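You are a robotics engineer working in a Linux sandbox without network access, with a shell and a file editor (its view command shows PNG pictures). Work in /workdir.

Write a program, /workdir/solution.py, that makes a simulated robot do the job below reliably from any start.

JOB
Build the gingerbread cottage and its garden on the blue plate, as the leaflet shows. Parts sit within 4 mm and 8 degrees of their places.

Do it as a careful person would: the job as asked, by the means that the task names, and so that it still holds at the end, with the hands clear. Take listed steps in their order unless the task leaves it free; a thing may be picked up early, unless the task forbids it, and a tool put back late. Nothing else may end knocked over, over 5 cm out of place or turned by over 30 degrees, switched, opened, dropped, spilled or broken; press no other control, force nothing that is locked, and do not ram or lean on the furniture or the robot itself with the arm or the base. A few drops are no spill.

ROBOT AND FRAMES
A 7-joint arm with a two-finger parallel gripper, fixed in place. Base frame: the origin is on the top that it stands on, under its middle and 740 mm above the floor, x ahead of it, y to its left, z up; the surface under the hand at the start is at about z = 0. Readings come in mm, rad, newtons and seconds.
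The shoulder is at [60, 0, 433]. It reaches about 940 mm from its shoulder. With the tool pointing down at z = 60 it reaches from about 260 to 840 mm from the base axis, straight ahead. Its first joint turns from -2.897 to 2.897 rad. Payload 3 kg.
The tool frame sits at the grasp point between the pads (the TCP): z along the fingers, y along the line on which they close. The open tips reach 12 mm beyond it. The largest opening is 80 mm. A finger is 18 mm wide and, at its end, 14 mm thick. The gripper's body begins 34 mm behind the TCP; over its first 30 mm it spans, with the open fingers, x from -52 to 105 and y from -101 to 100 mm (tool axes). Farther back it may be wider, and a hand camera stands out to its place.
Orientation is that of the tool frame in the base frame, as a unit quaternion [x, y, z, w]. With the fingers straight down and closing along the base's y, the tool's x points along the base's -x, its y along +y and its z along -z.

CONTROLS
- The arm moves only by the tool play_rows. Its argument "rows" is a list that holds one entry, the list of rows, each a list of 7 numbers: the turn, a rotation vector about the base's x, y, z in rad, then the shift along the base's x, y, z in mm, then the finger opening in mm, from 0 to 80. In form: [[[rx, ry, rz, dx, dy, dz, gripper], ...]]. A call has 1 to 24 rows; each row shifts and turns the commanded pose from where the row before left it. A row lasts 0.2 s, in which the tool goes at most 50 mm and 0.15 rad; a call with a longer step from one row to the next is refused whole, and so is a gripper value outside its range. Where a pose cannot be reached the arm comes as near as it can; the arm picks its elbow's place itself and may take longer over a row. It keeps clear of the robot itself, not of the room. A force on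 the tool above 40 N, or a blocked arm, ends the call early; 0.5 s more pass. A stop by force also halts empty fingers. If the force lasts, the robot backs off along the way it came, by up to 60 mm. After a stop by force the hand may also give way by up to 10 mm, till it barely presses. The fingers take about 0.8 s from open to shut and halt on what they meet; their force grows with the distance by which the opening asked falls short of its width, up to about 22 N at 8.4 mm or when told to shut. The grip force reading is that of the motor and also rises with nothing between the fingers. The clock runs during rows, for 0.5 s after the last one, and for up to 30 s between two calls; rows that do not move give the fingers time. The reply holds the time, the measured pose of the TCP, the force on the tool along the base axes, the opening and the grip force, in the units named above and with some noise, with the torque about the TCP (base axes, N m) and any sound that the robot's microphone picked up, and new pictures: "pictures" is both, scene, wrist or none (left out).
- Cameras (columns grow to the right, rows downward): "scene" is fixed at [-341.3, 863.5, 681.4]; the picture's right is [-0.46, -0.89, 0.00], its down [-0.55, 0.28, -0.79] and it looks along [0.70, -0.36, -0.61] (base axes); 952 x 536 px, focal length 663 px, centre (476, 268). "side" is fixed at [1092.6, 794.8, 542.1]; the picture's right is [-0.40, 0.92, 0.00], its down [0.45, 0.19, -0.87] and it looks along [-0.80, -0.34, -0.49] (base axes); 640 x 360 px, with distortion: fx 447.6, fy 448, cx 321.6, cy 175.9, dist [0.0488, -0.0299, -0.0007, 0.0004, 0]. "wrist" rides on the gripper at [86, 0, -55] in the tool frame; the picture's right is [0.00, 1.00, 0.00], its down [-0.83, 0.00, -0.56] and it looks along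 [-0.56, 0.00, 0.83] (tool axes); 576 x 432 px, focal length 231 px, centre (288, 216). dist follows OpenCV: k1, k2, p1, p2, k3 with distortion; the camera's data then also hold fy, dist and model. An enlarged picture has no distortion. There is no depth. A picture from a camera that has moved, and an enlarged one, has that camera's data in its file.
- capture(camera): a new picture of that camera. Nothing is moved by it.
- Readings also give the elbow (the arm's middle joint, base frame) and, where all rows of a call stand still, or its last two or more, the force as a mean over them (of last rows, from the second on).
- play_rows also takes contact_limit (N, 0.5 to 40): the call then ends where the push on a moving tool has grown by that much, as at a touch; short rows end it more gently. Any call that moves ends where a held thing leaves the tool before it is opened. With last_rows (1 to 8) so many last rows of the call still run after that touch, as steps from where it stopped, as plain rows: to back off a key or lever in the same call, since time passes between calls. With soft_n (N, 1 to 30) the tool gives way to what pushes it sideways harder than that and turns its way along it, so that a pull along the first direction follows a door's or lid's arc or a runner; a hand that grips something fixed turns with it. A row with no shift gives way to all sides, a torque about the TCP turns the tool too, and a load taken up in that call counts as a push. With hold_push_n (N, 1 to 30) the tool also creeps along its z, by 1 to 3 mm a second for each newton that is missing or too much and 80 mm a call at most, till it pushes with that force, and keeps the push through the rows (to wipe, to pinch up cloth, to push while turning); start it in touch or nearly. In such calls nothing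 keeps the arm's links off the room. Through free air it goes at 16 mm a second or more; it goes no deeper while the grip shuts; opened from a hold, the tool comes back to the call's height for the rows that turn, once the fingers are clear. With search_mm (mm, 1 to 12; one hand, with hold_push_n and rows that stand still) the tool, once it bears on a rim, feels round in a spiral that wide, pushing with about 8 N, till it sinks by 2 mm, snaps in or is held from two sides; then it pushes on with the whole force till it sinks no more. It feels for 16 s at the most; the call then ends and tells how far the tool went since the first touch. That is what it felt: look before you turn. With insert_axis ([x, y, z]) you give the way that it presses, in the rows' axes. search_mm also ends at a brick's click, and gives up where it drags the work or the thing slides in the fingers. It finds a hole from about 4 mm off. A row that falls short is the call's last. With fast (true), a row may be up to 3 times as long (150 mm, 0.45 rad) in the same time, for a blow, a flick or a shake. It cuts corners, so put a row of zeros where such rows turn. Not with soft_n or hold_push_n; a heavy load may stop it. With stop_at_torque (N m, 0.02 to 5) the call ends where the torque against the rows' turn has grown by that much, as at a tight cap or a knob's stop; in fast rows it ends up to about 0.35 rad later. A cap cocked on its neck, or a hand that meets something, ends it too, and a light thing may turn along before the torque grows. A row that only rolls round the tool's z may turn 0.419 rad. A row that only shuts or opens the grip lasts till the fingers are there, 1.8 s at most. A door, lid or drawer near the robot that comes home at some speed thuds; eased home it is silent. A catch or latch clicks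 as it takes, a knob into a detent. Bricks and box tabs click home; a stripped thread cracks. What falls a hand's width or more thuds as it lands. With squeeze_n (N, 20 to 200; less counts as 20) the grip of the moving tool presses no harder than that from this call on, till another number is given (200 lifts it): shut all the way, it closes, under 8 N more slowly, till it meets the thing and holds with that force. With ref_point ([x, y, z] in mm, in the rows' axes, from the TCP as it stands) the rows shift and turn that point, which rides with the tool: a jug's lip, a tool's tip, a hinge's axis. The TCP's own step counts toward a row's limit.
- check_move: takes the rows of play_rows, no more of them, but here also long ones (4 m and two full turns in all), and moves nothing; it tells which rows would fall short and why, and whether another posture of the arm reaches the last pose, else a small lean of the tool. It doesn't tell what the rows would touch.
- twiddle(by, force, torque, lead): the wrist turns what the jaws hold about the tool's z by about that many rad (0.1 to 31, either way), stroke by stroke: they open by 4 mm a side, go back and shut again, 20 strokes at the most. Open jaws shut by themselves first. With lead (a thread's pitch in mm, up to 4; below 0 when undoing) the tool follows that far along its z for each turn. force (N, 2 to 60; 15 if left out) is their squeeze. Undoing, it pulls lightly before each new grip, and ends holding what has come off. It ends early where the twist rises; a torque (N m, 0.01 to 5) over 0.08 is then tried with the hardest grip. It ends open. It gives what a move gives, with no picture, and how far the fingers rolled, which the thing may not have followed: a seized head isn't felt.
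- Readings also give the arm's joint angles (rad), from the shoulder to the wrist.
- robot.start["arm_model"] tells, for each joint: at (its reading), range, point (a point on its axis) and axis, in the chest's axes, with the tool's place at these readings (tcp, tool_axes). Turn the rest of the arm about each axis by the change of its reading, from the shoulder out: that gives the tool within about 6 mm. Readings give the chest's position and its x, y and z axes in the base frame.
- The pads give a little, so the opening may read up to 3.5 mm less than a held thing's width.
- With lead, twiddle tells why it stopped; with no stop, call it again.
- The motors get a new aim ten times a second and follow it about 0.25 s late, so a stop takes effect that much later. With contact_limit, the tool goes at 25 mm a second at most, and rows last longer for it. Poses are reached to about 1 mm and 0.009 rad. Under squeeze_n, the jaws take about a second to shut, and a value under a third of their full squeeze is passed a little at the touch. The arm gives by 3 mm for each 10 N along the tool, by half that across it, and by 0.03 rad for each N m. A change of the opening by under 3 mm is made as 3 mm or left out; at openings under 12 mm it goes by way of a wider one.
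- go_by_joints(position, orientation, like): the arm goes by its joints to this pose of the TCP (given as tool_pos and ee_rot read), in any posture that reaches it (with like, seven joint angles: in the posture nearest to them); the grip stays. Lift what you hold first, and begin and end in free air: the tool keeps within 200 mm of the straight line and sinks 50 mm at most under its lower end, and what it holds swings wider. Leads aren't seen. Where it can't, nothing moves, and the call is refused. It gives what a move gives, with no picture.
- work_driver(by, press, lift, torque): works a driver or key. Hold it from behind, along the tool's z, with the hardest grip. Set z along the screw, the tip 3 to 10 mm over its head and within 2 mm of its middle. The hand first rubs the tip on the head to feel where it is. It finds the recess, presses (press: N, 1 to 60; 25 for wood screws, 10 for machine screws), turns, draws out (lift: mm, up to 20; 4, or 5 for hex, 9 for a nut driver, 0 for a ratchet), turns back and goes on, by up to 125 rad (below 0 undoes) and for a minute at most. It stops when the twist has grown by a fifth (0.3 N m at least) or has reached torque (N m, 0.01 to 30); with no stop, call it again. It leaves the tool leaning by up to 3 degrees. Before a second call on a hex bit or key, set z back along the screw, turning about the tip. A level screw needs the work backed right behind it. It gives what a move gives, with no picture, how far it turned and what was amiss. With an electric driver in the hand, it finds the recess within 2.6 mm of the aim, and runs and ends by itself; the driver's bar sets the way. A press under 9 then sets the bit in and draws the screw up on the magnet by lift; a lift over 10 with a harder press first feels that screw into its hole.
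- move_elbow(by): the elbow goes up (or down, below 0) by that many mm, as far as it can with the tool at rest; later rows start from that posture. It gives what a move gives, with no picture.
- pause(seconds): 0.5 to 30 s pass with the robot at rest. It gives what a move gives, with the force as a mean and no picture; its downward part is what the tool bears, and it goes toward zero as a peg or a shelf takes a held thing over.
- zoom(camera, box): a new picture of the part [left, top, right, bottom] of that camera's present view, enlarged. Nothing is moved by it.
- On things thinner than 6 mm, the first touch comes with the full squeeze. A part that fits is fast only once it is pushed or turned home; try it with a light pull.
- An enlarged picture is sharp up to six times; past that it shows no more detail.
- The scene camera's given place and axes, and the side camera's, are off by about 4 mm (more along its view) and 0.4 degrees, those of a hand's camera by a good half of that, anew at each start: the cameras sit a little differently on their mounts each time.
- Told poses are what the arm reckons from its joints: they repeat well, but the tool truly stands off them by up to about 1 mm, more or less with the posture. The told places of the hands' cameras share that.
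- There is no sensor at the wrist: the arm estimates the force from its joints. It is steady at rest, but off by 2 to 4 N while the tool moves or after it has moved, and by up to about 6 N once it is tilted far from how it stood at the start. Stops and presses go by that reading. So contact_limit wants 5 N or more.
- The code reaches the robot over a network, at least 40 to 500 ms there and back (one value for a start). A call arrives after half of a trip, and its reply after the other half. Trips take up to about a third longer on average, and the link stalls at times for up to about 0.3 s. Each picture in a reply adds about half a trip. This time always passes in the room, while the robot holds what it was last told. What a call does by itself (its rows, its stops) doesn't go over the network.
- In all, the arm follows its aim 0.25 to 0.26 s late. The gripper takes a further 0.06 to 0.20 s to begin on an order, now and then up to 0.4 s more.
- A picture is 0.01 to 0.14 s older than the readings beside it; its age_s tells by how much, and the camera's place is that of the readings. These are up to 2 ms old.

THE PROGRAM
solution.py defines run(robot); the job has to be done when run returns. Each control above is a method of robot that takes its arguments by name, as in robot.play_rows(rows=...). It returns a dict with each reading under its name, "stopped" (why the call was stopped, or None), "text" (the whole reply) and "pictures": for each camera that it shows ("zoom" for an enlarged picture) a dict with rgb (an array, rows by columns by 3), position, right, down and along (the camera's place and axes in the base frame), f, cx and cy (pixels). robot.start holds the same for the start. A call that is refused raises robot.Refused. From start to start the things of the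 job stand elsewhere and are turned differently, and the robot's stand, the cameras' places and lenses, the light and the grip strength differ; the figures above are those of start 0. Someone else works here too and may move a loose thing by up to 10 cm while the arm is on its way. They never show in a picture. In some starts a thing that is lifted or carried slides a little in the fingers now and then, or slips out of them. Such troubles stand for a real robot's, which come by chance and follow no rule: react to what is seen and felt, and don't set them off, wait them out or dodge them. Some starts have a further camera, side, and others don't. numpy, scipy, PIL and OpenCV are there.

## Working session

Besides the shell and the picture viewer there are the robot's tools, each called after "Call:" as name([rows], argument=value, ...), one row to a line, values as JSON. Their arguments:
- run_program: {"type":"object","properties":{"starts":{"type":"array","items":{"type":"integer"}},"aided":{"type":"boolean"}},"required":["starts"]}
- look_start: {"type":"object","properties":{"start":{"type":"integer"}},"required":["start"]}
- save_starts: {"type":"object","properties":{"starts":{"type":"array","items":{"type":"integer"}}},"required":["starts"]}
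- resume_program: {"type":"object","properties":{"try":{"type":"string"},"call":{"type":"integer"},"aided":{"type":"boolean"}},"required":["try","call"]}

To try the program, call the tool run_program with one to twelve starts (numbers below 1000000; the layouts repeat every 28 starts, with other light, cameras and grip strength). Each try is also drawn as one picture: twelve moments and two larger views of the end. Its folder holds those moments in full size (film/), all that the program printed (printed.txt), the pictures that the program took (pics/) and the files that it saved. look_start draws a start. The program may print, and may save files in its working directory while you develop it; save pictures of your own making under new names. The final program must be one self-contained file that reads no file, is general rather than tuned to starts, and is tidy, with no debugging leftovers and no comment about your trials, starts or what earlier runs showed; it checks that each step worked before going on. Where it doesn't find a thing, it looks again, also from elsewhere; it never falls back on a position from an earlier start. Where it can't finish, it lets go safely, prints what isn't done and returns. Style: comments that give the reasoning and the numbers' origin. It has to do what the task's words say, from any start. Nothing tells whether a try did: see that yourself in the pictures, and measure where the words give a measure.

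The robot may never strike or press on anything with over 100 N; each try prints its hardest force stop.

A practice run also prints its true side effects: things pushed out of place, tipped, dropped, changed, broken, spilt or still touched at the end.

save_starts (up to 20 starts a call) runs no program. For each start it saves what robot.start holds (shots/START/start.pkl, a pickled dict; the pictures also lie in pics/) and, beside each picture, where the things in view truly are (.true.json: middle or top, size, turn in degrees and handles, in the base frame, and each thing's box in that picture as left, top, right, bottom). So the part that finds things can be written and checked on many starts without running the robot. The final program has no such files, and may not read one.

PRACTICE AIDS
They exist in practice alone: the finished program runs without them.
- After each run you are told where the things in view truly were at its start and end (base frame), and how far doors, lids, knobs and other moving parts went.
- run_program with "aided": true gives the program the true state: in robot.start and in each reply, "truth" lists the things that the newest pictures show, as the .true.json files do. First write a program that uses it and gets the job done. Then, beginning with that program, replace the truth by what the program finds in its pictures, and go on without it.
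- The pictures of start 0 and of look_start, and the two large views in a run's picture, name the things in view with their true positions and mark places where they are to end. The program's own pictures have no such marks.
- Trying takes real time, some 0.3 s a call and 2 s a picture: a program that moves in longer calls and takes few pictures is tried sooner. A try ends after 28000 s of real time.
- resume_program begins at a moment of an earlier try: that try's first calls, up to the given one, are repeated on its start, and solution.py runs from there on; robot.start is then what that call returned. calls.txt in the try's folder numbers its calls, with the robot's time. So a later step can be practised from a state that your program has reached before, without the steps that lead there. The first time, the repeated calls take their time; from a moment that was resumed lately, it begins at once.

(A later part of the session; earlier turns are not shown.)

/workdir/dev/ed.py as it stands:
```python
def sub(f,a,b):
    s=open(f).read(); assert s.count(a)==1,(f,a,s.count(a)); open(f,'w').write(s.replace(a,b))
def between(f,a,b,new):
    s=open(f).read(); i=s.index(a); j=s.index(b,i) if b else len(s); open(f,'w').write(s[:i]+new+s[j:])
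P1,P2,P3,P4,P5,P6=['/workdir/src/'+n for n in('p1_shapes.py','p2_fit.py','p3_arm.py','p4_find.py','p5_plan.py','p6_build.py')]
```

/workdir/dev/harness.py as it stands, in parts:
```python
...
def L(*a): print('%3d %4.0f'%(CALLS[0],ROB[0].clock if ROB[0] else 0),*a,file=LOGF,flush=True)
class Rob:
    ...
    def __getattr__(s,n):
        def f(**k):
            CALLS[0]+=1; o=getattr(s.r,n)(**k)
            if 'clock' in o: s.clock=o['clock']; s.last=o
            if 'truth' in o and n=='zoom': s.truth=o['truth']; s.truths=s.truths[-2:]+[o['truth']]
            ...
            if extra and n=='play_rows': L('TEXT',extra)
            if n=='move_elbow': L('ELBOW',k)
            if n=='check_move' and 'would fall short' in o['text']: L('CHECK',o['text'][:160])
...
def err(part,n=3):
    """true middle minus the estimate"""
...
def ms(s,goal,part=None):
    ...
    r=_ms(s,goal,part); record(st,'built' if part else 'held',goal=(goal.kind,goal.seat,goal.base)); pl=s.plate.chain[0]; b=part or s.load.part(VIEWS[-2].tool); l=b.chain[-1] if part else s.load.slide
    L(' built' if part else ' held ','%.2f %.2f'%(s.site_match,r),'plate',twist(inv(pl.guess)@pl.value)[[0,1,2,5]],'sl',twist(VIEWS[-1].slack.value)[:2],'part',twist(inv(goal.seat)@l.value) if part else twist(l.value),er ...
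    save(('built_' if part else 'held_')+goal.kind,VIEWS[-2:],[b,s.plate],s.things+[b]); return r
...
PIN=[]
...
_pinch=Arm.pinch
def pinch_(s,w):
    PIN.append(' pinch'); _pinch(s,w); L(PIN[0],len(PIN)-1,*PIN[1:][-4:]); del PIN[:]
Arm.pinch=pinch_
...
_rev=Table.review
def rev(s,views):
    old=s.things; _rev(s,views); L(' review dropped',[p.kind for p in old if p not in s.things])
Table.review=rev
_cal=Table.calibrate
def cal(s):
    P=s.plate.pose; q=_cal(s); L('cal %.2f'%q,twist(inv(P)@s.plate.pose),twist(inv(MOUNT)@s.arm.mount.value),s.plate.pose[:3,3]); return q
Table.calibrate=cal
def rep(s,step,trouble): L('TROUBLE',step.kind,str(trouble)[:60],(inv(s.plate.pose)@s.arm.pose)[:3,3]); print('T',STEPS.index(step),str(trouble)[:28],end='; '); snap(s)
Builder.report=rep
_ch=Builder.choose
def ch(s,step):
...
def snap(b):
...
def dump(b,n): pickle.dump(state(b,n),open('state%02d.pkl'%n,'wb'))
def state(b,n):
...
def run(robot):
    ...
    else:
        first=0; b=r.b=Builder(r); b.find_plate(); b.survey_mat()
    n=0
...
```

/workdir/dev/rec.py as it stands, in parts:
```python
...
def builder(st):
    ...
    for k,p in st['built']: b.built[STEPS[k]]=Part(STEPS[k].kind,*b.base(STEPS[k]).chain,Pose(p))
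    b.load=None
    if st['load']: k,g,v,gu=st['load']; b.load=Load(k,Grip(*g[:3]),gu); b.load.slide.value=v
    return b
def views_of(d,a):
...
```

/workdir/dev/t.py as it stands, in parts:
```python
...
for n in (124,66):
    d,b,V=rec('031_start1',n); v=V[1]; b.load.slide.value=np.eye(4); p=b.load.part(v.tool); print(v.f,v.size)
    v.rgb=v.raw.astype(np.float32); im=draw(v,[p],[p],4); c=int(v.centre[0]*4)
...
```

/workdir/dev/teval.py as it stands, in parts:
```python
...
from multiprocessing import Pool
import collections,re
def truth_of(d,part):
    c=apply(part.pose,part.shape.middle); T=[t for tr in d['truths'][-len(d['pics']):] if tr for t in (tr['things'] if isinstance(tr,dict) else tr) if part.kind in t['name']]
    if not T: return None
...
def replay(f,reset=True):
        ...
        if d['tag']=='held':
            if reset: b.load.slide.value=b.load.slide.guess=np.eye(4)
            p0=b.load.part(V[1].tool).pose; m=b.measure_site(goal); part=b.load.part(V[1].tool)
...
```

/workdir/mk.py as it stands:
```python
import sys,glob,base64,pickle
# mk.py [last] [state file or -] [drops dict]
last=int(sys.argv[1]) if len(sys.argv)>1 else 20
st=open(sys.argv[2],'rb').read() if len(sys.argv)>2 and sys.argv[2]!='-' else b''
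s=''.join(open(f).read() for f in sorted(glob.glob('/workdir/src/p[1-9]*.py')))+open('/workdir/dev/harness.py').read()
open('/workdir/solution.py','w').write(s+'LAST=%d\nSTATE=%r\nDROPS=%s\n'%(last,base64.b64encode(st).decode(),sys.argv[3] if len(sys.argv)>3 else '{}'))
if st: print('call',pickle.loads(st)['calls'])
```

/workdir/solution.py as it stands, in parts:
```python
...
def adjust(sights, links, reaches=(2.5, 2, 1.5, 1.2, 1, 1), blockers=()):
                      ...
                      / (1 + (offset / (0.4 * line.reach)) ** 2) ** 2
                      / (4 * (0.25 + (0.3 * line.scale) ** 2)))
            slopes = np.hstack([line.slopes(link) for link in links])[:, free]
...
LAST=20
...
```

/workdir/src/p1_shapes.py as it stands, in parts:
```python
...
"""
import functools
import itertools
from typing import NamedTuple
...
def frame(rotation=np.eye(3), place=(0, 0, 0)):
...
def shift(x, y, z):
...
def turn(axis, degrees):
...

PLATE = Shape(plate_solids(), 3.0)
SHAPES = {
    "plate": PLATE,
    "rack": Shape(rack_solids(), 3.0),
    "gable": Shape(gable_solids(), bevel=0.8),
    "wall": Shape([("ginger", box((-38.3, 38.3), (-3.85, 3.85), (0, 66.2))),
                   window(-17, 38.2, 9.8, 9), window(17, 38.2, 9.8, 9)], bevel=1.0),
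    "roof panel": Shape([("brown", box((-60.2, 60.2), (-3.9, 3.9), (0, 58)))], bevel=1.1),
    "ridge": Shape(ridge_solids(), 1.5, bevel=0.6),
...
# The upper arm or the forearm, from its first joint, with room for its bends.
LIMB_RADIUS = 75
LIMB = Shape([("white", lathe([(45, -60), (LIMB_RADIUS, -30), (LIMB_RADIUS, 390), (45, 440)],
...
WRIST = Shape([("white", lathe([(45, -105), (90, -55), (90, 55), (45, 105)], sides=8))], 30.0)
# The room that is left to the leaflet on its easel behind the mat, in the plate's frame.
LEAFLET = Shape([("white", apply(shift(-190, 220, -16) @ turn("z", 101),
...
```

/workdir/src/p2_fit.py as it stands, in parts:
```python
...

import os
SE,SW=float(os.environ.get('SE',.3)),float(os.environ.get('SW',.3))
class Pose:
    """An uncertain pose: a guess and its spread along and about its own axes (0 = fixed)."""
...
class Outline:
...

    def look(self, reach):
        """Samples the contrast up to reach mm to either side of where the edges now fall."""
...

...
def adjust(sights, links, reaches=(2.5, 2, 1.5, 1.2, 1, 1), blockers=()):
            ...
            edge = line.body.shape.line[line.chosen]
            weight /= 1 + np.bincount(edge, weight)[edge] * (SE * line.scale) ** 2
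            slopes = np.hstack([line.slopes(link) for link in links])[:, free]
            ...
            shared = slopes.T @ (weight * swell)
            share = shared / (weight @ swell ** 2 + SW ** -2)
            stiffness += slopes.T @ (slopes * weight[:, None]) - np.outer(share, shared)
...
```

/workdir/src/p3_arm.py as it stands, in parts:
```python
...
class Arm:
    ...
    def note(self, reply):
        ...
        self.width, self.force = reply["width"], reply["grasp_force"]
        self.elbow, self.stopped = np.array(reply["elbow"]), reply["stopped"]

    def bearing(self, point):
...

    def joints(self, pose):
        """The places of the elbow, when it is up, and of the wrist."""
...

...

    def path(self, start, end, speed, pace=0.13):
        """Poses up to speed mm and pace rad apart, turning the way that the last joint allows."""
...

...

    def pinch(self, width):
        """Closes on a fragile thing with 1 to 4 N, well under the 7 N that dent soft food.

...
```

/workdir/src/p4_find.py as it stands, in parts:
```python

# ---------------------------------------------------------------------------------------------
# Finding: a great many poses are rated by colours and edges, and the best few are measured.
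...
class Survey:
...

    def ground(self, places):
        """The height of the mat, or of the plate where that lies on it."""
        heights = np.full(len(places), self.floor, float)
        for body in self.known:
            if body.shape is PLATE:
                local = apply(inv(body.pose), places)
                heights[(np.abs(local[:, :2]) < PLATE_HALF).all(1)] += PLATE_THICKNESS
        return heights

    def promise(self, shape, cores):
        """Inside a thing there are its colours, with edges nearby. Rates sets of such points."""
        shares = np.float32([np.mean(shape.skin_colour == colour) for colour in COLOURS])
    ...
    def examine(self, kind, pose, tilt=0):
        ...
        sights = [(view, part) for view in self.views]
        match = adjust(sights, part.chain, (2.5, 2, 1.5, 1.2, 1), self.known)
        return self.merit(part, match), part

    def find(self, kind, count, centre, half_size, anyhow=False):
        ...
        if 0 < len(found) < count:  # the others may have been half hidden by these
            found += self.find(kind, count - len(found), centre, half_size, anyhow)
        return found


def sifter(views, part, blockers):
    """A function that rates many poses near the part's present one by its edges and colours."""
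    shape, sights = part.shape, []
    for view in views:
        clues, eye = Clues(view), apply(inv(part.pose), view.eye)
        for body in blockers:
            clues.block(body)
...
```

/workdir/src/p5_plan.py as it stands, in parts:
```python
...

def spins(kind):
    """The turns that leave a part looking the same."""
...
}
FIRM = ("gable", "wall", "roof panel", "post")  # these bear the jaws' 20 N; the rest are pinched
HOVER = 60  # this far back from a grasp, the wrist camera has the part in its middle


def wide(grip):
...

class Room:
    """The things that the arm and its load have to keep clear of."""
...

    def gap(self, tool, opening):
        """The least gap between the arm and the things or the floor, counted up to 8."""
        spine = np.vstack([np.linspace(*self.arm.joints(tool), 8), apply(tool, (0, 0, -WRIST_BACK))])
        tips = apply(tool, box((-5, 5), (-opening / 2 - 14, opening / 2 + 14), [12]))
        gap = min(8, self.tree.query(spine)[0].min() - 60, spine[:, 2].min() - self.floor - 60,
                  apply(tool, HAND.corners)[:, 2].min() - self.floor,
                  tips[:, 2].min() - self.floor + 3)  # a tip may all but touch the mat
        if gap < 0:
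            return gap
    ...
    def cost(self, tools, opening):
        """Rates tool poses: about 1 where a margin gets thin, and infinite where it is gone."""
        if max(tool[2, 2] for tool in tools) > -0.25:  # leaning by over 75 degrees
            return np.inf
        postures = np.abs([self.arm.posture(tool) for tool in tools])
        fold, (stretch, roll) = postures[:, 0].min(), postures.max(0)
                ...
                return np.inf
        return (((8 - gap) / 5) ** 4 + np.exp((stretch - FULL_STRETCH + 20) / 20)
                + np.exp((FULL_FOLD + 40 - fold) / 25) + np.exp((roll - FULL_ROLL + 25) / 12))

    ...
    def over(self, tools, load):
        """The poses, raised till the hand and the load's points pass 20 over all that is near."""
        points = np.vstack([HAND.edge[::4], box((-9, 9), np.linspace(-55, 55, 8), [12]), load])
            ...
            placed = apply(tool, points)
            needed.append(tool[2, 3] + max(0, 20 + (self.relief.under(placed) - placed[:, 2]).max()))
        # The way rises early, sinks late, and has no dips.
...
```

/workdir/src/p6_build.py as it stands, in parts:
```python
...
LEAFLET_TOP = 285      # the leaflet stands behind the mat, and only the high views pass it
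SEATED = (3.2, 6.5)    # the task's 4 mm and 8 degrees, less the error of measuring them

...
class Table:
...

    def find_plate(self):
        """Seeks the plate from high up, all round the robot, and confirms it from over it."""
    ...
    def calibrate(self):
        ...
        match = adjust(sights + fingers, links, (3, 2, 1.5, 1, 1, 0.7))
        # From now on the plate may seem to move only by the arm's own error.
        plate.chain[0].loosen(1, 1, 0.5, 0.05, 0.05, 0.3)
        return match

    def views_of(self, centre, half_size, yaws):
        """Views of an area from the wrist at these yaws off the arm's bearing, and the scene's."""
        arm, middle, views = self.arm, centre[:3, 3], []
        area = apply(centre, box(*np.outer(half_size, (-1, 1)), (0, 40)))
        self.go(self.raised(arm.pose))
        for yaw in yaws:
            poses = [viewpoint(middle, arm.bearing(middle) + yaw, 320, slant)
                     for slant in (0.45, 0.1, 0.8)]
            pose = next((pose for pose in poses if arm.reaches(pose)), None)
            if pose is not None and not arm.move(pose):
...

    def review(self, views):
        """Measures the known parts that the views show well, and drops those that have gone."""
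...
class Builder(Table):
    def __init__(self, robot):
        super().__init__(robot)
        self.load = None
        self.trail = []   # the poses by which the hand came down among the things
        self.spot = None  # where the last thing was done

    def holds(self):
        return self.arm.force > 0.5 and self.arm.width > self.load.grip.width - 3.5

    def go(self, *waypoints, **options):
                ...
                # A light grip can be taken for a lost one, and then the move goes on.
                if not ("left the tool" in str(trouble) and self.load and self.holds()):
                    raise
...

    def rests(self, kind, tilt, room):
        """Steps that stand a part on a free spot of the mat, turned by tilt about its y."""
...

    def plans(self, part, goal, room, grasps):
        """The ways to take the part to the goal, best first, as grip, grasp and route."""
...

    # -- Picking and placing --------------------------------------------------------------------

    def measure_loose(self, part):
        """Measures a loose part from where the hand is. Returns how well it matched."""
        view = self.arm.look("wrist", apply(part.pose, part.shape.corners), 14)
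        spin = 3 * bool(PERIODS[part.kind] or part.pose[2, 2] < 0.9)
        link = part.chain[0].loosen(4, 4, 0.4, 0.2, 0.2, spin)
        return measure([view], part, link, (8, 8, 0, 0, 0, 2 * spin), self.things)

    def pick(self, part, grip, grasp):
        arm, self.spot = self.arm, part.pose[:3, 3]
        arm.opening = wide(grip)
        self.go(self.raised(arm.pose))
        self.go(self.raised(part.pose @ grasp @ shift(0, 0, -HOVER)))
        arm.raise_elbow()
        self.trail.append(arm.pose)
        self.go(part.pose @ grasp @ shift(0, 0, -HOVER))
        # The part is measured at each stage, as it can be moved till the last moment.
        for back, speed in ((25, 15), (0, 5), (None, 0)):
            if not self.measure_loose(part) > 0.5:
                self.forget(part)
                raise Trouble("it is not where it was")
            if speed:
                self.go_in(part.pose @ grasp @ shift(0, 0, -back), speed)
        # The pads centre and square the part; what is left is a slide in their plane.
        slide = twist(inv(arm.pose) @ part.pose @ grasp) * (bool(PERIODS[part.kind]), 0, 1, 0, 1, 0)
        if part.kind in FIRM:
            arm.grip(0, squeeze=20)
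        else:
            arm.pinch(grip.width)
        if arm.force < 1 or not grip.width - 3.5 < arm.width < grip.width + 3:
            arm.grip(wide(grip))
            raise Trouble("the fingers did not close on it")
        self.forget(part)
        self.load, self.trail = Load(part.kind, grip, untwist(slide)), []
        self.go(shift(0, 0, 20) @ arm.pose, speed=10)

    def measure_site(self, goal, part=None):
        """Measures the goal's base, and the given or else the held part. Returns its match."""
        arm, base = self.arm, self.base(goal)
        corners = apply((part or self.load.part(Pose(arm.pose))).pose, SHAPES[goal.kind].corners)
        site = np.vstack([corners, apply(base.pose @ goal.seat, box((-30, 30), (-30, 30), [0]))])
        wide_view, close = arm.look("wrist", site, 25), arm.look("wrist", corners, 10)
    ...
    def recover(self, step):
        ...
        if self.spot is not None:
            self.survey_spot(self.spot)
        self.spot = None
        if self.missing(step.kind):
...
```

```bash
cd /workdir/dev; cp -r ../src ../old/src_v2b; python3 - <<'E'
from ed import *
# p1
sub(P1,'box((-38.3, 38.3), (-3.85, 3.85), (0, 66.2))','box((-38.3, 38.3), (-4, 4), (0, 66.2))')
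sub(P1,'box((-60.2, 60.2), (-3.9, 3.9), (0, 58))','box((-60.2, 60.2), (-4, 4), (0, 58))')
between(P1,'LIMB_RADIUS = 75','# The room that is left','''LIMB = Shape([("white", lathe([(50, -70), (95, -30), (95, 390), (50, 440)], sides=8))], 30.0)
WRIST = Shape([("white", lathe([(50, -105), (115, -55), (115, 55), (50, 105)], sides=8))], 30.0)
''')
# p2
sub(P2,"import os\nSE,SW=float(os.environ.get('SE',.3)),float(os.environ.get('SW',.3))\n","")
sub(P2,'(SE * line.scale)','(0.3 * line.scale)'); sub(P2,'SW ** -2','0.3 ** -2')
# p3
sub(P3,'''        self.elbow, self.stopped = np.array(reply["elbow"]), reply["stopped"]
''','''        self.elbow, self.angles = np.array(reply["elbow"]), np.array(reply["joint angles"])
        self.stopped = reply["stopped"]
''')
between(P3,'    def joints(self, pose):','    def path(self','''    def wrist(self, pose, elbow):
        """The wrist joint's place: beside the tool's axis, on the elbow's side."""
        flange, z = apply(pose, (0, 0, -WRIST_BACK)), pose[:3, 2]
        return flange + WRIST_ASIDE * unit(np.cross(np.cross(z, elbow - flange), z))

    def high_elbow(self, pose):
        """The elbow's place when it is up."""
        line = self.wrist(pose, self.shoulder) - self.shoulder
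        along = (line @ line + UPPER_ARM ** 2 - FOREARM ** 2) / (2 * norm(line))
        up = unit(np.cross(np.cross(line, (0, 0, 1)), line))
        return self.shoulder + along * unit(line) + np.sqrt(max(UPPER_ARM ** 2 - along ** 2, 0)) * up

    def limbs(self):
        """The arm as it stands, which may be in the scene camera's way."""
        wrist, flange = self.wrist(self.pose, self.elbow), apply(self.pose, (0, 0, -WRIST_BACK))
        return [Body(LIMB, Pose(pointing(self.shoulder, self.elbow))),
                Body(LIMB, Pose(pointing(self.elbow, wrist))),
                Body(WRIST, Pose(pointing((wrist + flange) / 2, flange)))]

    def raise_elbow(self):
        """The elbow can drift low, where the forearm nears the table and the joints' ends."""
        sag = self.high_elbow(self.pose)[2] - self.elbow[2]
        if sag > 50:
            self.note(self.robot.move_elbow(by=float(sag - 20)))

    def untwine(self, pose):
        """Goes by the joints to an upright pose, with the arm's two twisting joints at zero."""
        like = np.array(self.robot.start["joint angles"])
        like[[0, 2, 4, 6]] = np.radians(self.bearing(pose[:3, 3])), 0, 0, -np.pi / 4
        self.note(self.robot.go_by_joints(
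            position=pose[:3, 3].tolist(), like=like.tolist(),
            orientation=Rotation.from_matrix(pose[:3, :3]).as_quat().tolist()))
        self.aim = None

''')
between(P3,'    def pinch(self','    def look(self','''    def pinch(self, width, least):
        """Closes with a force from least to about 5 N, under the 7 N that dent soft food.

        The force is about 2.6 N for each mm that the jaws aim under the width, but they land
        only to about 0.6 mm. A change of just under 3 mm is made as exactly 3 mm, though. So
        they first land beside the thing, and take that step if it ends 0.4 to 1.4 mm inside it.
        That step is not to be had under 12 mm, where they simply try till the force is right.
        They are never asked for a whole mm under the width, which would bring 20 N.
        """
        for attempt in range(40):
            aim = width - 0.3 * (attempt // 12)
            self.grip(aim + 6 + attempt * 0.7 % 2)
            if aim > 11:
                self.grip(aim + 2.2 + 0.25 * (attempt % 3))
                if self.width < aim + 1.6:
                    continue
                self.grip(max(self.width - 2.1, aim - 0.4))
            else:
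                self.grip(width - min(0.4 + 0.03 * attempt, 0.7))
            if self.force >= (least if attempt < 20 else 1.0):
                return

''')
# p4
between(P4,'DBG=[]',None,'''DBG=[]
def measure(views, part, link, reach, blockers, inertia=0):
    """Measures one link of a part's chain. Returns the share of the part's edges that match.

    Unless they match very well, the link's whole reach (six numbers) is searched for a pose
    that is clearly better. With inertia, even a nearby pose has to score that much higher.
    """
    sights, blockers = [(view, part) for view in views], [b for b in blockers if b is not part]
    links, first, spread = [link] + [view.slack for view in views], link.value, link.spread
    place = part.chain.index(link)
    head, tail = product(part.chain[:place]) @ first, product(part.chain[place + 1:])

    def fit(start, freedom=1):
        """Returns a score, which is about 20 for a large part in full view, and the results."""
        link.value = start
        link.loosen(*spread * freedom)
        for view in views:
            view.slack.value = view.slack.guess
        match = adjust(sights, links, blockers=blockers)
        weights, hits = tally(outlines(sights, blockers))
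        return weights @ (hits - 0.3), match, [each.value for each in links]

    best = fit(first)
    if inertia:
        still = fit(first, 0.01); DBG[:]=[still[:2],best[:2],twist(inv(first)@best[2][0])]
        best = best if best[0] > still[0] + inertia else still
    if best[1] < 0.85:
        rate, random = sifter(views, part, blockers), np.random.default_rng(0)
        trials = random.uniform(-1, 1, (10000, 6)) * reach
        for size in (0.06, 0):
            trials = trials[np.argsort(-rate(head @ untwist(trials) @ tail))[:200]]
            trials = np.repeat(trials, 15, 0) + random.normal(0, size, (3000, 6)) * reach
        rivals = []
        while len(trials) and len(rivals) < 4:
            rivals.append(fit(first @ untwist(trials[0])))
            trials = trials[(np.abs(trials - trials[0]) > (3, 3, 3, 5, 5, 5)).any(1)]
        rival = max(rivals, key=lambda result: result[0]); DBG.extend([rival[:2],twist(inv(first)@rival[2][0])])
        best = rival if rival[0] > max(best[0], 0) + 6 and rival[1] > 0.72 else best
    link.spread = spread
    for each, value in zip(links, best[2]):
        each.value = value
    return best[1]
''')
# p5
sub(P5,'''FIRM = ("gable", "wall", "roof panel", "post")  # these bear the jaws' 20 N; the rest are pinched
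''','''HEAVY = ("gable", "wall", "roof panel", "chimney")  # these creep in a pinch of under 2.5 N
''')
between(P5,'    def gap(self','        tips = apply','''    def gap(self, tool, opening):
        """The least gap between the arm and the things or the floor, counted up to 8."""
        # The forearm is taken as balls of radius 60. Toward the wrist it bends 70 to a side.
        elbow = self.arm.high_elbow(tool)
        wrist, flange = self.arm.wrist(tool, elbow), apply(tool, (0, 0, -WRIST_BACK))
        aside = 70 * unit(np.cross(wrist - flange, tool[:3, 2]))
        spine = np.vstack([flange, *(np.linspace(elbow, wrist + k * aside, 8) for k in (-1, 0, 1))])
''')
sub(P5,'''        if max(tool[2, 2] for tool in tools) > -0.25:  # leaning by over 75 degrees
            return np.inf
''','''        lean = np.degrees(np.arccos(min(1, *(-tool[2, 2] for tool in tools))))
        if lean > 75:
            return np.inf
''')
sub(P5,'''        return (((8 - gap) / 5) ** 4 + np.exp((stretch - FULL_STRETCH + 20) / 20)
''','''        return (((8 - gap) / 5) ** 4 + (lean / 42) ** 4 + np.exp((stretch - FULL_STRETCH + 20) / 20)
''')
sub(P5,'pass 20 over all','pass 30 over all'); sub(P5,'max(0, 20 + (self','max(0, 30 + (self')
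E
cat tplan.py; grep -n 'joints' *.py | grep -v '^exp\|^prog' | cut -c1-120
```

```text
from logs import *
from layout import start_truth
import time
from multiprocessing import Pool
class R: pass
def make(s):
    r=R(); r.start=pickle.load(open(f'../shots/{s}/start.pkl','rb')); b=Builder(r); P=start_truth(s); b.arm.reaches=lambda *a:True
    b.plate.chain[0].value=P; b.loose=[loose_part(k,p) for k,p in kit_poses(P)]+[loose_part('rack',P@shift(x,20,-8)) for x in(-235,235)]
    return b
def job(s):
    b=make(s); out=[]
    for n,st in enumerate(STEPS):
        t=time.time()
        try: part,grip,grasp,goal,route=b.choose(st)
        except Trouble as e: out.append((n,'NONE')); part=[p for p in b.loose if p.kind==st.kind][0]; goal=None
        if goal:
            room=b.room(part); gi=[g is grip for g in GRIPS[st.kind]].index(True)
            gap=min(room.gap(b.base(goal).pose@p@grip.pose,slack(st.kind,grip)) for p in route)
            out.append((n,'g%d%s %.0f/%.0f'%(gi,'' if goal is st else 'REST',room.gap(part.pose@grasp,wide(grip)),gap),time.time()-t))
        b.forget(part); b.file(st.kind,b.base(st).pose@st.seat)
    return out
if __name__=='__main__':
    with Pool(2) as p: O=p.map(job,range(28),1)
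    from collections import Counter
    for n,st in enumerate(STEPS): print(n,st.kind,dict(Counter(o[n][1] for o in O)),'%.1fs'%max(o[n][-1] for o in O if len(o[n])>2))
harness.py:16:            extra=[x for x in o['text'].split('\n') if x.split(':')[0] not in('clock','tool_pos','ee_rot',
rec.py:7:    a.elbow=st.get('elbow',a.joints(a.pose)[0]); a.reaches=lambda *w:True
```

```bash
cd /workdir/dev; python3 - <<'E'
from ed import *
# p4: ground with racks, settle
between(P4,'    def ground(self','    def promise','''    def ground(self, places):
        """The height of the mat, or of the plate or a rack where that lies on it."""
        heights = np.full(len(places), self.floor, float)
        for body in self.known:
            if body.shape in (PLATE, RACK):
                board = body.shape.solids[0]
                inside = (np.abs(apply(inv(body.pose), places)) < board.max(0))[:, :2].all(1)
                heights[inside] += np.ptp(board[:, 2])
        return heights

''')
sub(P4,'''            found += self.find(kind, count - len(found), centre, half_size, anyhow)
        return found
''','''            found += self.find(kind, count - len(found), centre, half_size, anyhow)
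        return found

    def settle(self, part):
        """The part, refitted at the right height if it stands in or beside a rack."""
        rise = self.ground(part.pose[None, :3, 3])[0] - part.pose[2, 3]
        if part.kind in BISCUITS and part.pose[2, 2] > 0.999 and 2 < abs(rise) < RACK_THICKNESS + 2:
            return self.examine(part.kind, shift(0, 0, rise) @ part.pose)[1]
        return part
''')
sub(P4,'''        match = adjust(sights, part.chain, (2.5, 2, 1.5, 1.2, 1), self.known)
''','''        others = [body for body in self.known if norm((body.pose - pose)[:3, 3]) > 8]
        match = adjust(sights, part.chain, (2.5, 2, 1.5, 1.2, 1), others)
''')
sub(P1,'PLATE = Shape(plate_solids(), 3.0)\n','PLATE, RACK = Shape(plate_solids(), 3.0), Shape(rack_solids(), 3.0)\n')
sub(P1,'"rack": Shape(rack_solids(), 3.0),','"rack": RACK,')
sub(P1,'import functools\n','import collections\nimport functools\n')
# p6
sub(P6,'''SEATED = (''','''HOME_HEIGHT = 260      # the hand waits this high over the plate, 110 over the finished house
SEATED = (''')
sub(P6,'''    def find_plate(self):''','''    def go_home(self):
        """Goes up and over the plate, and sorts the arm out if it has wound itself up."""
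        arm, middle = self.arm, self.plate.pose[:3, 3]
        # At this yaw the last joint is in the middle of its range.
        home = shift(*middle[:2], HOME_HEIGHT) @ turn("z", arm.bearing(middle) + 45) @ DOWN
        if arm.away(home) > 4 and arm.move(self.raised(arm.pose), home):
            raise Trouble(arm.stopped)
        if arm.away(home) > 4 or np.abs(arm.angles[[2, 4]]).max() > 0.6:
            if arm.away(self.raised(arm.pose)) > 10:
                raise Trouble("the arm cannot rise")
            arm.untwine(home)

    def find_plate(self):''')
sub(P6,'''        # From now on the plate may seem to move only by the arm's own error.
        plate.chain[0].loosen(1, 1, 0.5, 0.05, 0.05, 0.3)
        return match
''','''        # From now on the plate may seem to move only by the arm's own error.
        plate.chain[0].loosen(1, 1, 0.5, 0.05, 0.05, 0.3)
        return match

    def follow_plate(self):
        """Seeks the plate about its last place, and tells whether someone has moved it."""
        link, views = self.plate.chain[0], [self.arm.look("wrist"), self.arm.look("scene")]
        for plate in Survey(views, self.floor, []).find("plate", 1, link.value, (120, 120)):
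            if norm(twist(inv(link.value) @ plate.pose)) > 5:
                link.value = link.guess = plate.pose
                return True
        return False
''')
between(P6,'    def review(self','# ------------------------------------','''    def remeasure(self, part, views):
        """Measures a known part. A loose one can only have moved on the level."""
        spin = 3 * bool(PERIODS[part.kind] or part.pose[2, 2] < 0.9)
        if part in self.loose:
            link, reach = part.chain[0].loosen(4, 4, 0.4, 0.2, 0.2, spin), (8, 8, 0, 0, 0, 2 * spin)
        else:  # in its slot a part can lean by 10 degrees
            link, reach = part.chain[-1].loosen(1.5, 1.5, 1.5, 2, 2, spin), (5, 5, 8, 11, 11, spin)
        return measure(views, part, link, reach, self.things)

    def review(self, views):
        """Files anew the parts that these views show well, and forgets those that have gone."""
        # Each view may be off by the arm's own error.
        links = [view.slack.loosen(0.5, 0.5, 0, 0, 0, 0) for view in views] + self.plate.chain
        if adjust([(view, self.plate) for view in views], links, blockers=self.things) < 0.45:
            self.follow_plate()
        for part in self.things[2:]:
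            lines = outlines([(view, part) for view in views], self.things)
            if sum(len(line.chosen) for line in lines) > 0.8 * len(part.shape.edge):
                match = self.remeasure(part, views)
                self.forget(part)
                if not match < 0.5:
                    self.file(part.kind, part.pose)

    def seek(self, views, centre, half_size, anyhow):
        """Adds the missing parts that the views show, large ones first, and then the racks."""
        survey, found = Survey(views, self.floor, self.things), []
        for kind in sorted(GRIPS, key=lambda kind: -SHAPES[kind].radius) + ["rack"]:
            if self.missing(kind):
                found += survey.find(kind, self.missing(kind), centre, half_size,
                                     anyhow and kind != "rack")
        racks_known = sum(body.shape is RACK for body in survey.known) == 2
        for part in found:
            self.file(part.kind, (survey.settle(part) if racks_known else part).pose)

    def survey_mat(self, swing, anyhow):
        """Looks at the mat's left, middle and right, each from three sides."""
        views, yaws = [], [swing + yaw for yaw in (60, 0, -60)]
        for x in (-280, 0, 280):
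            views += self.views_of(self.plate.pose @ shift(x, -25, 0), (150, 165), yaws)
            yaws.reverse()
        self.seek(views, self.plate.pose, MAT_HALF, anyhow)
        # The parts stand far apart and at several heights, which fixes the scene camera well.
        sights = [(view, thing) for view in views for thing in self.things[1:]
                  if self.arm.scene in view.camera]
        adjust(sights, [self.arm.scene], (3, 2, 1.5, 1, 1), self.things)

    def survey_spot(self, place):
        """Checks what stands about a place, and seeks there whatever is missing."""
        self.go_home()
        centre = shift(*place[:2], self.floor)
        views = self.views_of(centre, (130, 130), (70, 10, -50))
        self.review(views[:-1])
        self.seek(views, centre, (150, 150), anyhow=True)

    def find_parts(self):
        """Surveys the mat, each time from other sides, till no part is missing."""
        for swing, anyhow in ((0, len(self.things) > 2), (25, True), (-25, True)):
            if any(map(self.missing, GRIPS)):
                self.go_home()
                self.survey_mat(swing, anyhow)


''')
between(P6,'    def rests(self','    # -- Picking and placing','''    def rests(self, kind, turned, room, near):
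        """Steps that stand a part, turned like this, on free spots of the mat near a place."""
        shape = SHAPES[kind]
        turned = frame(turned[:3, :3]) @ shift(*-shape.middle)
        turned = shift(0, 0, -PLATE_THICKNESS - apply(turned, shape.corners)[:, 2].min()) @ turned
        rated = []
        for x, y, yaw, luck in self.random.uniform((-390, -165, 0, 0), (390, 135, 360, 300), (600, 4)):
            rest = shift(x, y, 0) @ turn("z", yaw) @ turned
            pose = self.plate.pose @ rest
            if (350 < norm((pose[:3, 3] - self.arm.shoulder)[:2]) < 680  # the arm works freely there
                    and room.relief.under(apply(pose, shape.edge)).max() < self.floor + 1):
                rated.append((norm(pose[:3, 3] - near) + luck, rest))
        for _, rest in sorted(rated, key=lambda pair: pair[0])[:80]:
            # An upright part has to be left where the usual grip can take it.
            if rest[2, 2] < 0.99 or room.grasps(Part(kind, *self.plate.chain, Pose(rest)), GRIPS[kind][0]):
                yield Step(kind, rest, [[shift(0, 0, 15) @ rest, rest]])

    def routes(self, goal, room, grasp, opening, start):
        """Rated ways to the goal for a tool that starts from this pose. Short turns are better."""
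        base = self.base(goal).pose
        return [(cost + abs(heading((inv(start) @ base @ route[0] @ grasp)[:, 0])) / 300, route)
                for cost, route in room.routes(goal, base, grasp, opening)]

    def plans(self, part, goal, room, grasps):
        """The ways to take the part to the goal, best first, as grip, grasp, goal and route."""
        rated, base = [], self.base(goal).pose
        for grip, picks in grasps:
            routes = room.routes(goal, base, grip.pose, slack(part.kind, grip)) if picks else []
            for (pick_cost, grasp), (route_cost, route) in itertools.product(picks, routes):
                cost = (grip.cost + pick_cost + route_cost
                        + swing(part.pose @ grasp, base @ route[0] @ grip.pose))
                rated.append((cost, grip, grasp, goal, route))
        return [plan[1:] for plan in sorted(rated, key=lambda plan: plan[0])]

    def options(self, part, step):
        """Plans that take the part to its seat, or else to a rest that brings it nearer."""
        room = self.room(without=part)
        grasps = [(grip, room.grasps(part, grip)) for grip in GRIPS[part.kind]]
        plans = self.plans(part, step, room, grasps)
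        yield from plans[:4] + plans[4::len(plans) // 10 + 1]
        for turned in stances(part.kind):
            plans = (plan for rest in self.rests(part.kind, turned, room, part.pose[:3, 3])
                     for plan in self.plans(part, rest, room, grasps)[:2])
            yield from itertools.islice(plans, 10)

    def delivery(self, goal, route, grasp):
        """The tool's main poses on the way down a route and away from it."""
        first, last = (self.base(goal).pose @ route[k] @ grasp for k in (0, -1))
        back = last @ shift(0, 0, -RETREAT)
        return shift(0, 0, 90) @ first, first, last, back, self.raised(back)

    def choose(self, step):
        """A part and a plan for it that the robot confirms it can carry out."""
        arm, parts = self.arm, [part for part in self.loose if part.kind == step.kind]
        # One that has fallen on the plate comes first, and else the one nearest to the robot.
        parts.sort(key=lambda part: norm((part.pose[:3, 3] - arm.shoulder)[:2])
                   * (np.abs((inv(self.plate.pose) @ part.pose)[:2, 3]) > PLATE_HALF).any())
        for part in parts:
            for grip, grasp, goal, route in self.options(part, step):
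                pick = part.pose @ grasp
                hover = pick @ shift(0, 0, -HOVER)
                if arm.reaches(self.raised(hover), hover, pick, shift(0, 0, 90) @ pick,
                               *self.delivery(goal, route, grip.pose)):
                    return part, grip, grasp, goal, route
        raise Trouble("none can be reached" if parts else "none was found")

    def reroute(self, goal, room):
        """The best way to the goal for the part as it now sits in the fingers, or None."""
        load, base = self.load, self.base(goal).pose
        rated = room.routes(goal, base, load.grasp, slack(load.kind, load.grip))
        rated.sort(key=lambda pair: pair[0] + swing(self.arm.pose, base @ pair[1][0] @ load.grasp))
        return next((route for _, route in rated[:4]
                     if self.arm.reaches(*self.delivery(goal, route, load.grasp))), None)

''')
between(P6,'    def routes(self, goal, room, grasp, opening, start)','    def plans(self','')
between(P6,'    def measure_loose(self',None,'''    def measure_loose(self, part):
        """Measures a loose part from where the hand is. Returns how well it matched."""
        return self.remeasure(part, [self.arm.look("wrist", apply(part.pose, part.shape.corners), 14)])

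    def pick(self, part, grip, grasp):
        arm, self.spot = self.arm, part.pose[:3, 3]
        arm.opening = wide(grip)
        self.go(self.raised(part.pose @ grasp @ shift(0, 0, -HOVER)))
        arm.raise_elbow()
        self.trail.append(arm.pose)
        self.go(part.pose @ grasp @ shift(0, 0, -HOVER))
        # The part is measured at each stage, as it can be moved till the last moment.
        for back, speed in ((25, 15), (0, 5), (None, 0)):
            if not self.measure_loose(part) > 0.5:
                self.forget(part)
                raise Trouble("it is not where it was")
            if speed:
                self.go_in(part.pose @ grasp @ shift(0, 0, -back), speed)
        # The pads centre and square the part; what is left is a slide in their plane.
        slide = twist(inv(arm.pose) @ part.pose @ grasp) * (bool(PERIODS[part.kind]), 0, 1, 0, 1, 0)
        if part.kind == "post":  # only the hard sweets bear the jaws' 20 N
            arm.grip(0, squeeze=20)
        else:
            arm.pinch(grip.width, 2.5 if part.kind in HEAVY else 1.5)
        if arm.force < 1 or not grip.width - 3.5 < arm.width < grip.width + 3:
            arm.grip(wide(grip))
            raise Trouble("the fingers did not close on it")
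        self.forget(part)
        self.load, self.trail = Load(part.kind, grip, untwist(slide)), []
        self.go(shift(0, 0, 20) @ arm.pose, speed=10)

    def measure_site(self, goal, part=None):
        """Measures the goal's base, and the given or else the held part. Returns its match."""
        arm, base = self.arm, self.base(goal)
        corners = apply((part or self.load.part(Pose(arm.pose))).pose, SHAPES[goal.kind].corners)
        site = np.vstack([corners, apply(base.pose @ goal.seat, box((-30, 30), (-30, 30), [0]))])
        wide_view, close = arm.look("wrist", site, 25), arm.look("wrist", corners, 10)
        scene = arm.look("scene", site, 20)
        body = part or self.load.part(close.tool)
        links = [self.plate.chain[0], scene.slack.loosen(1.5, 1.5, 0, 0, 0, 0)]
        if base is not self.plate:
            links.append(base.chain[-1].loosen(0.5, 0.5, 0.3, 0.3, 0.2, 0.3))
        sights = [(view, thing) for view in (wide_view, scene) for thing in {self.plate, base}]
        self.site_match = adjust(sights, links, blockers=self.things + [body])
        if self.site_match < 0.45 and self.follow_plate():
            raise Trouble("the plate has been moved")
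        scene.slack.loosen(*np.hypot(scene.slack.doubt[:2], 0.7), 0, 0, 0, 0)
        if part:
            return self.remeasure(part, [close, scene])
        # The grasp tells the part's place better than these views do, unless it has slid.
        return measure([close, scene], body, self.load.slide, (12, 0, 26, 0, 24, 0), self.things, 3)

    def watch_load(self, goal, route):
        """Measures the load, and sees that the hand still has room if that has slid."""
        load, before = self.load, self.load.grasp
        match = self.measure_site(goal)
        if norm(twist(inv(before) @ load.grasp)) > 2:
            tools = [self.base(goal).pose @ pose @ load.grasp for pose in route]
            if self.room().cost(tools, slack(load.kind, load.grip)) == np.inf:
                raise Trouble("it has slid too far in the fingers")
        return match

    def carry(self, end):
        """Takes the load to over a tool pose, low enough that a slip would do it little harm."""
        arm, load = self.arm, self.load
        points = apply(inv(load.grasp), SHAPES[load.kind].edge)
        self.go(*self.room().over([arm.pose] + arm.path(arm.pose, end, 20), points), speed=25)

    def place(self, goal, route):
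        """Takes the held part along the route, lets it go and measures where it is."""
        arm, load, base = self.arm, self.load, self.base(goal)
        self.carry(base.pose @ route[0] @ load.grasp)
        self.spot = (base.pose @ goal.seat)[:3, 3]
        for pose in route[:-1]:
            self.watch_load(goal, route)
            self.go_in(base.pose @ pose @ load.grasp, speed=10)
        match = self.watch_load(goal, route)
        entry, release = (base.pose @ pose @ load.grasp for pose in route[-2:])
        if norm((entry - arm.pose)[:2, 3]) > 1.5:
            self.go(entry)
        self.trail.append(entry)
        arm.move(release, speed=2.5, contact_limit=10)
        # A pinched part that catches on something gives way in the fingers, which only shows.
        upset = self.measure_site(goal) < min(match - 0.2, 0.6)
        short = (load.part(Pose(arm.pose)).pose - base.pose @ route[-1])[2, 3]
        if not self.holds() or upset or short > 3.5:
            raise Trouble("it did not go in")
        self.let_go()
        self.go(arm.pose @ shift(0, 0, -RETREAT), speed=12)
        part = Part(load.kind, *base.chain, Pose(goal.seat))
        if self.measure_site(goal, part) < 0.5:
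            raise Trouble("it is not where it was put")
        self.file(part.kind, part.pose)

    def let_go(self):
        self.arm.grip(slack(self.load.kind, self.load.grip))
        self.load, self.trail = None, []

    def put_aside(self):
        """Stands the held part on the mat, so that it can be taken anew."""
        kind, room = self.load.kind, self.room()
        pose = self.load.part(Pose(self.arm.pose)).pose
        for turned in (*stances(kind), pose):  # at worst just as it is held
            for rest in itertools.islice(self.rests(kind, turned, room, pose[:3, 3]), 25):
                route = self.reroute(rest, room)
                if route:
                    return self.place(rest, route)
        raise Trouble("there is no room for it")

    def advance(self, step):
        """Takes one part to the step's seat, or to a rest from which that can be done."""
        self.go_home()
        part, grip, grasp, goal, route = self.choose(step)
        self.pick(part, grip, grasp)
        for _ in range(3):
            try:
                return self.place(goal, route)
            except Trouble as trouble:
                if not self.holds():
                    raise
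                self.report(step, trouble)
                self.go_back()
                route = self.reroute(goal, self.room())
                if not route:
                    break
        self.put_aside()

    def free_hand(self):
        """Comes back out from among the things, with nothing in the fingers."""
        if self.load and not self.holds():
            self.spot, self.load = self.arm.pose[:3, 3], None
            self.arm.grip(self.arm.opening + 8)
        self.go_back()
        if self.load:
            self.put_aside()

    def recover(self):
        """Frees the hand, and looks for whatever is no longer where it was thought to be."""
        self.free_hand()
        self.survey_spot(self.spot)
        self.find_parts()

    def report(self, step, trouble):
        print(f"{step.kind}: {trouble}")

    def open_steps(self):
        return [step for step in STEPS if step not in self.built]

    def build(self):
        """Takes the first open step each time, so a part that has been upset is put right."""
        tries, troubled = collections.Counter(), False
        while self.open_steps() or troubled:
            step = (self.open_steps() or STEPS[-1:])[0]
            tries[step] += 1
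            if tries[step] > 14:
                raise Trouble(f"the {step.kind} cannot be put in its place")
            try:
                if troubled:
                    self.recover()
                else:
                    self.advance(step)
                    # The whole is checked before the roof covers it, and when it is finished.
                    if step in self.built and self.open_steps() in (STEPS[4:], []):
                        self.survey_spot(self.plate.pose[:3, 3])
                troubled = False
            except (Trouble, self.arm.robot.Refused) as trouble:
                self.report(step, trouble)
                troubled = True

    def leave(self):
        """Ends with the hand empty and clear of everything."""
        try:
            self.free_hand()
        except Trouble:
            if self.holds():  # it is let go from just over whatever is under it
                points = apply(inv(self.load.grasp), SHAPES[self.load.kind].edge)
                self.arm.move(*self.room().over([at_height(self.arm.pose, 0)], points), speed=15)
                self.let_go()
        self.go_home()
''')
sub(P6,'''        return self.arm.force > 0.5 and self.arm.width > self.load.grip.width - 3.5
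''','''        return self.load and self.arm.force > 0.5 and self.arm.width > self.load.grip.width - 3.5
''')
sub(P6,'and self.load and self.holds()):','and self.holds()):')
sub(P6,'''        self.load = None
        self.trail = []   # the poses by which the hand came down among the things
        self.spot = None  # where the last thing was done
''','''        self.load, self.random = None, np.random.default_rng(0)
        self.trail = []   # the poses by which the hand came down among the things
        self.spot = None  # where the last thing was done
''')
sub(P6,'''        self.survey_spot(self.spot)
''','''        self.survey_spot(self.plate.pose[:3, 3] if self.spot is None else self.spot)
''')
sub(P5,'''def spins(kind):''','''def stances(kind):
    return [turn("y", tilt) for tilt in (0, *SIDES.get(kind, ()))]


def spins(kind):''')
sub(P5,'''class Room:''','''def swing(start, end):
    """A small cost for the turn between two tool poses: all else being equal, short is better."""
    return abs(wrap(heading(start[:, 1]) - heading(end[:, 1]))) / 300


class Room:''')
sub(P5,'''HOVER = 60  # this far back from a grasp, the wrist camera has the part in its middle
''','''HOVER = 60    # this far back from a grasp, the wrist camera has the part in its middle
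RETREAT = 45  # this far back, the fingers are clear of the deepest grip
''')
# harness
H='/workdir/dev/harness.py'
sub(H,"def pinch_(s,w):\n    PIN.append(' pinch'); _pinch(s,w); L(PIN[0],len(PIN)-1,*PIN[1:][-4:])","def pinch_(s,w,l):\n    PIN.append(' pinch'); _pinch(s,w,l); L(PIN[0],len(PIN)-1,*(PIN[2::2] if w<11 else PIN[1:][-4:]))")
sub(H,"if n=='move_elbow': L('ELBOW',k)","if n in('move_elbow','go_by_joints'): L('ELBOW',n,k.get('by'),np.array(J),np.array(o['joint angles']))")
sub(H,"CALLS[0]+=1; o=getattr(s.r,n)(**k)","CALLS[0]+=1; J=s.last['joint angles']; o=getattr(s.r,n)(**k)")
sub(H,"if 'clock' in o: s.clock","if 'clock' in o and 'joint angles' in o: s.clock")
sub(H,"twist(l.value),err(b))","twist(l.value),err(b),*([] if part else ['gain %.1f'%(DBG[1][0]-DBG[0][0])]))")
between(H,"def rev(s,views):","Table.review=rev","""def rev(s,views):
    st=state(s,0); old=[p.kind for p in s.things[2:]]; ob=set(s.built); RM.append([]); _rev(s,views); c=collections.Counter(old)-collections.Counter(p.kind for p in s.things[2:])
    L(' review dropped',dict(c),'unbuilt',[STEPS.index(x) for x in ob-set(s.built)],*RM.pop())
_rm=Table.remeasure; RM=[]
def rm(s,part,views):
    p=part.pose; m=_rm(s,part,views)
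    if RM: RM[-1].append('%s %.2f %.0f/%.0f'%(part.kind[:3],m,*misfit(part.kind,inv(p)@part.pose)))
    return m
Table.remeasure=rm
""")
between(H,"        first=0; b=r.b=Builder(r)",None,"""        first=0; b=r.b=Builder(r); b.find_plate(); b.find_parts()
    del STEPS[LAST:]
    try:
        try: b.build()
        except Trouble as e: L('FAILED',e); print('FAILED',e); snap(b)
        b.leave()
    except Exception: L('CRASH',traceback.format_exc()); print('CRASH')
    L('END real %.0f'%(time.time()-T0),'built',len(b.built)); print('built',len(b.built))
_adv=Builder.advance; SEEN=set()
def adv(s,step):
    n=STEPS.index(step)
    if n not in SEEN: SEEN.add(n); dump(s,n)
    L('STEP',n,step.kind,'real %.0f'%(time.time()-T0),s.arm.angles); _adv(s,step)
Builder.advance=adv
""")
sub(H,"    del STEPS[LAST:]\n","    if LAST<20: b.open_steps=lambda:[x for x in STEPS[:LAST] if x not in b.built]\n")
sub('rec.py','a.joints(a.pose)[0]','a.high_elbow(a.pose)')
sub('rec.py',"b.load=None\n","b.load=None; b.random=np.random.default_rng(0); b.follow_plate=lambda:False\n")
sub('teval.py',"b.load.slide.value=b.load.slide.guess=np.eye(4)","b.load.slide.value=np.eye(4)")
E
export OMP_NUM_THREADS=1; time python3 tplan.py
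```

```text
0 gable {'g0 8/8': 28} 0.2s
1 gable {'g0 8/8': 28} 0.3s
2 wall {'g0 8/4': 28} 0.2s
3 wall {'g0 8/4': 28} 0.2s
4 roof panel {'g0 8/8': 27, 'g3 3/8': 1} 0.3s
5 roof panel {'g0 8/4': 28} 0.2s
6 ridge {'g0 8/2': 28} 0.1s
7 gumdrop {'g0 5/7': 28} 0.7s
8 gumdrop {'g0 5/7': 28} 0.7s
9 gumdrop {'g0 5/7': 28} 0.7s
10 chimney {'g0 8/7': 27, 'g2 8/5': 1} 0.2s
11 door {'g0 8/3': 28} 0.1s
12 tree {'g2 8/8': 15, 'g0 8/7': 13} 0.2s
13 tree {'g0 8/7': 28} 0.2s
14 post {'g0 8/7': 28} 1.9s
15 post {'g0 8/4': 28} 1.4s
16 post {'g0 8/4': 27, 'g1 8/6': 1} 1.5s
17 post {'g1 8/8': 10, 'g0 8/5': 11, 'g1 5/8': 3, 'g1 6/8': 3, 'g1 7/8': 1} 1.6s
18 stem {'g0 5/8': 28} 1.3s
19 cap {'g2 5/8': 28} 1.4s
real	2m40.165s
user	5m13.480s
sys	0m0.209s
```

```bash
cd /workdir; python3 mk.py && python3 -c "import ast;ast.parse(open('solution.py').read())"
```

```text
(no output)
```

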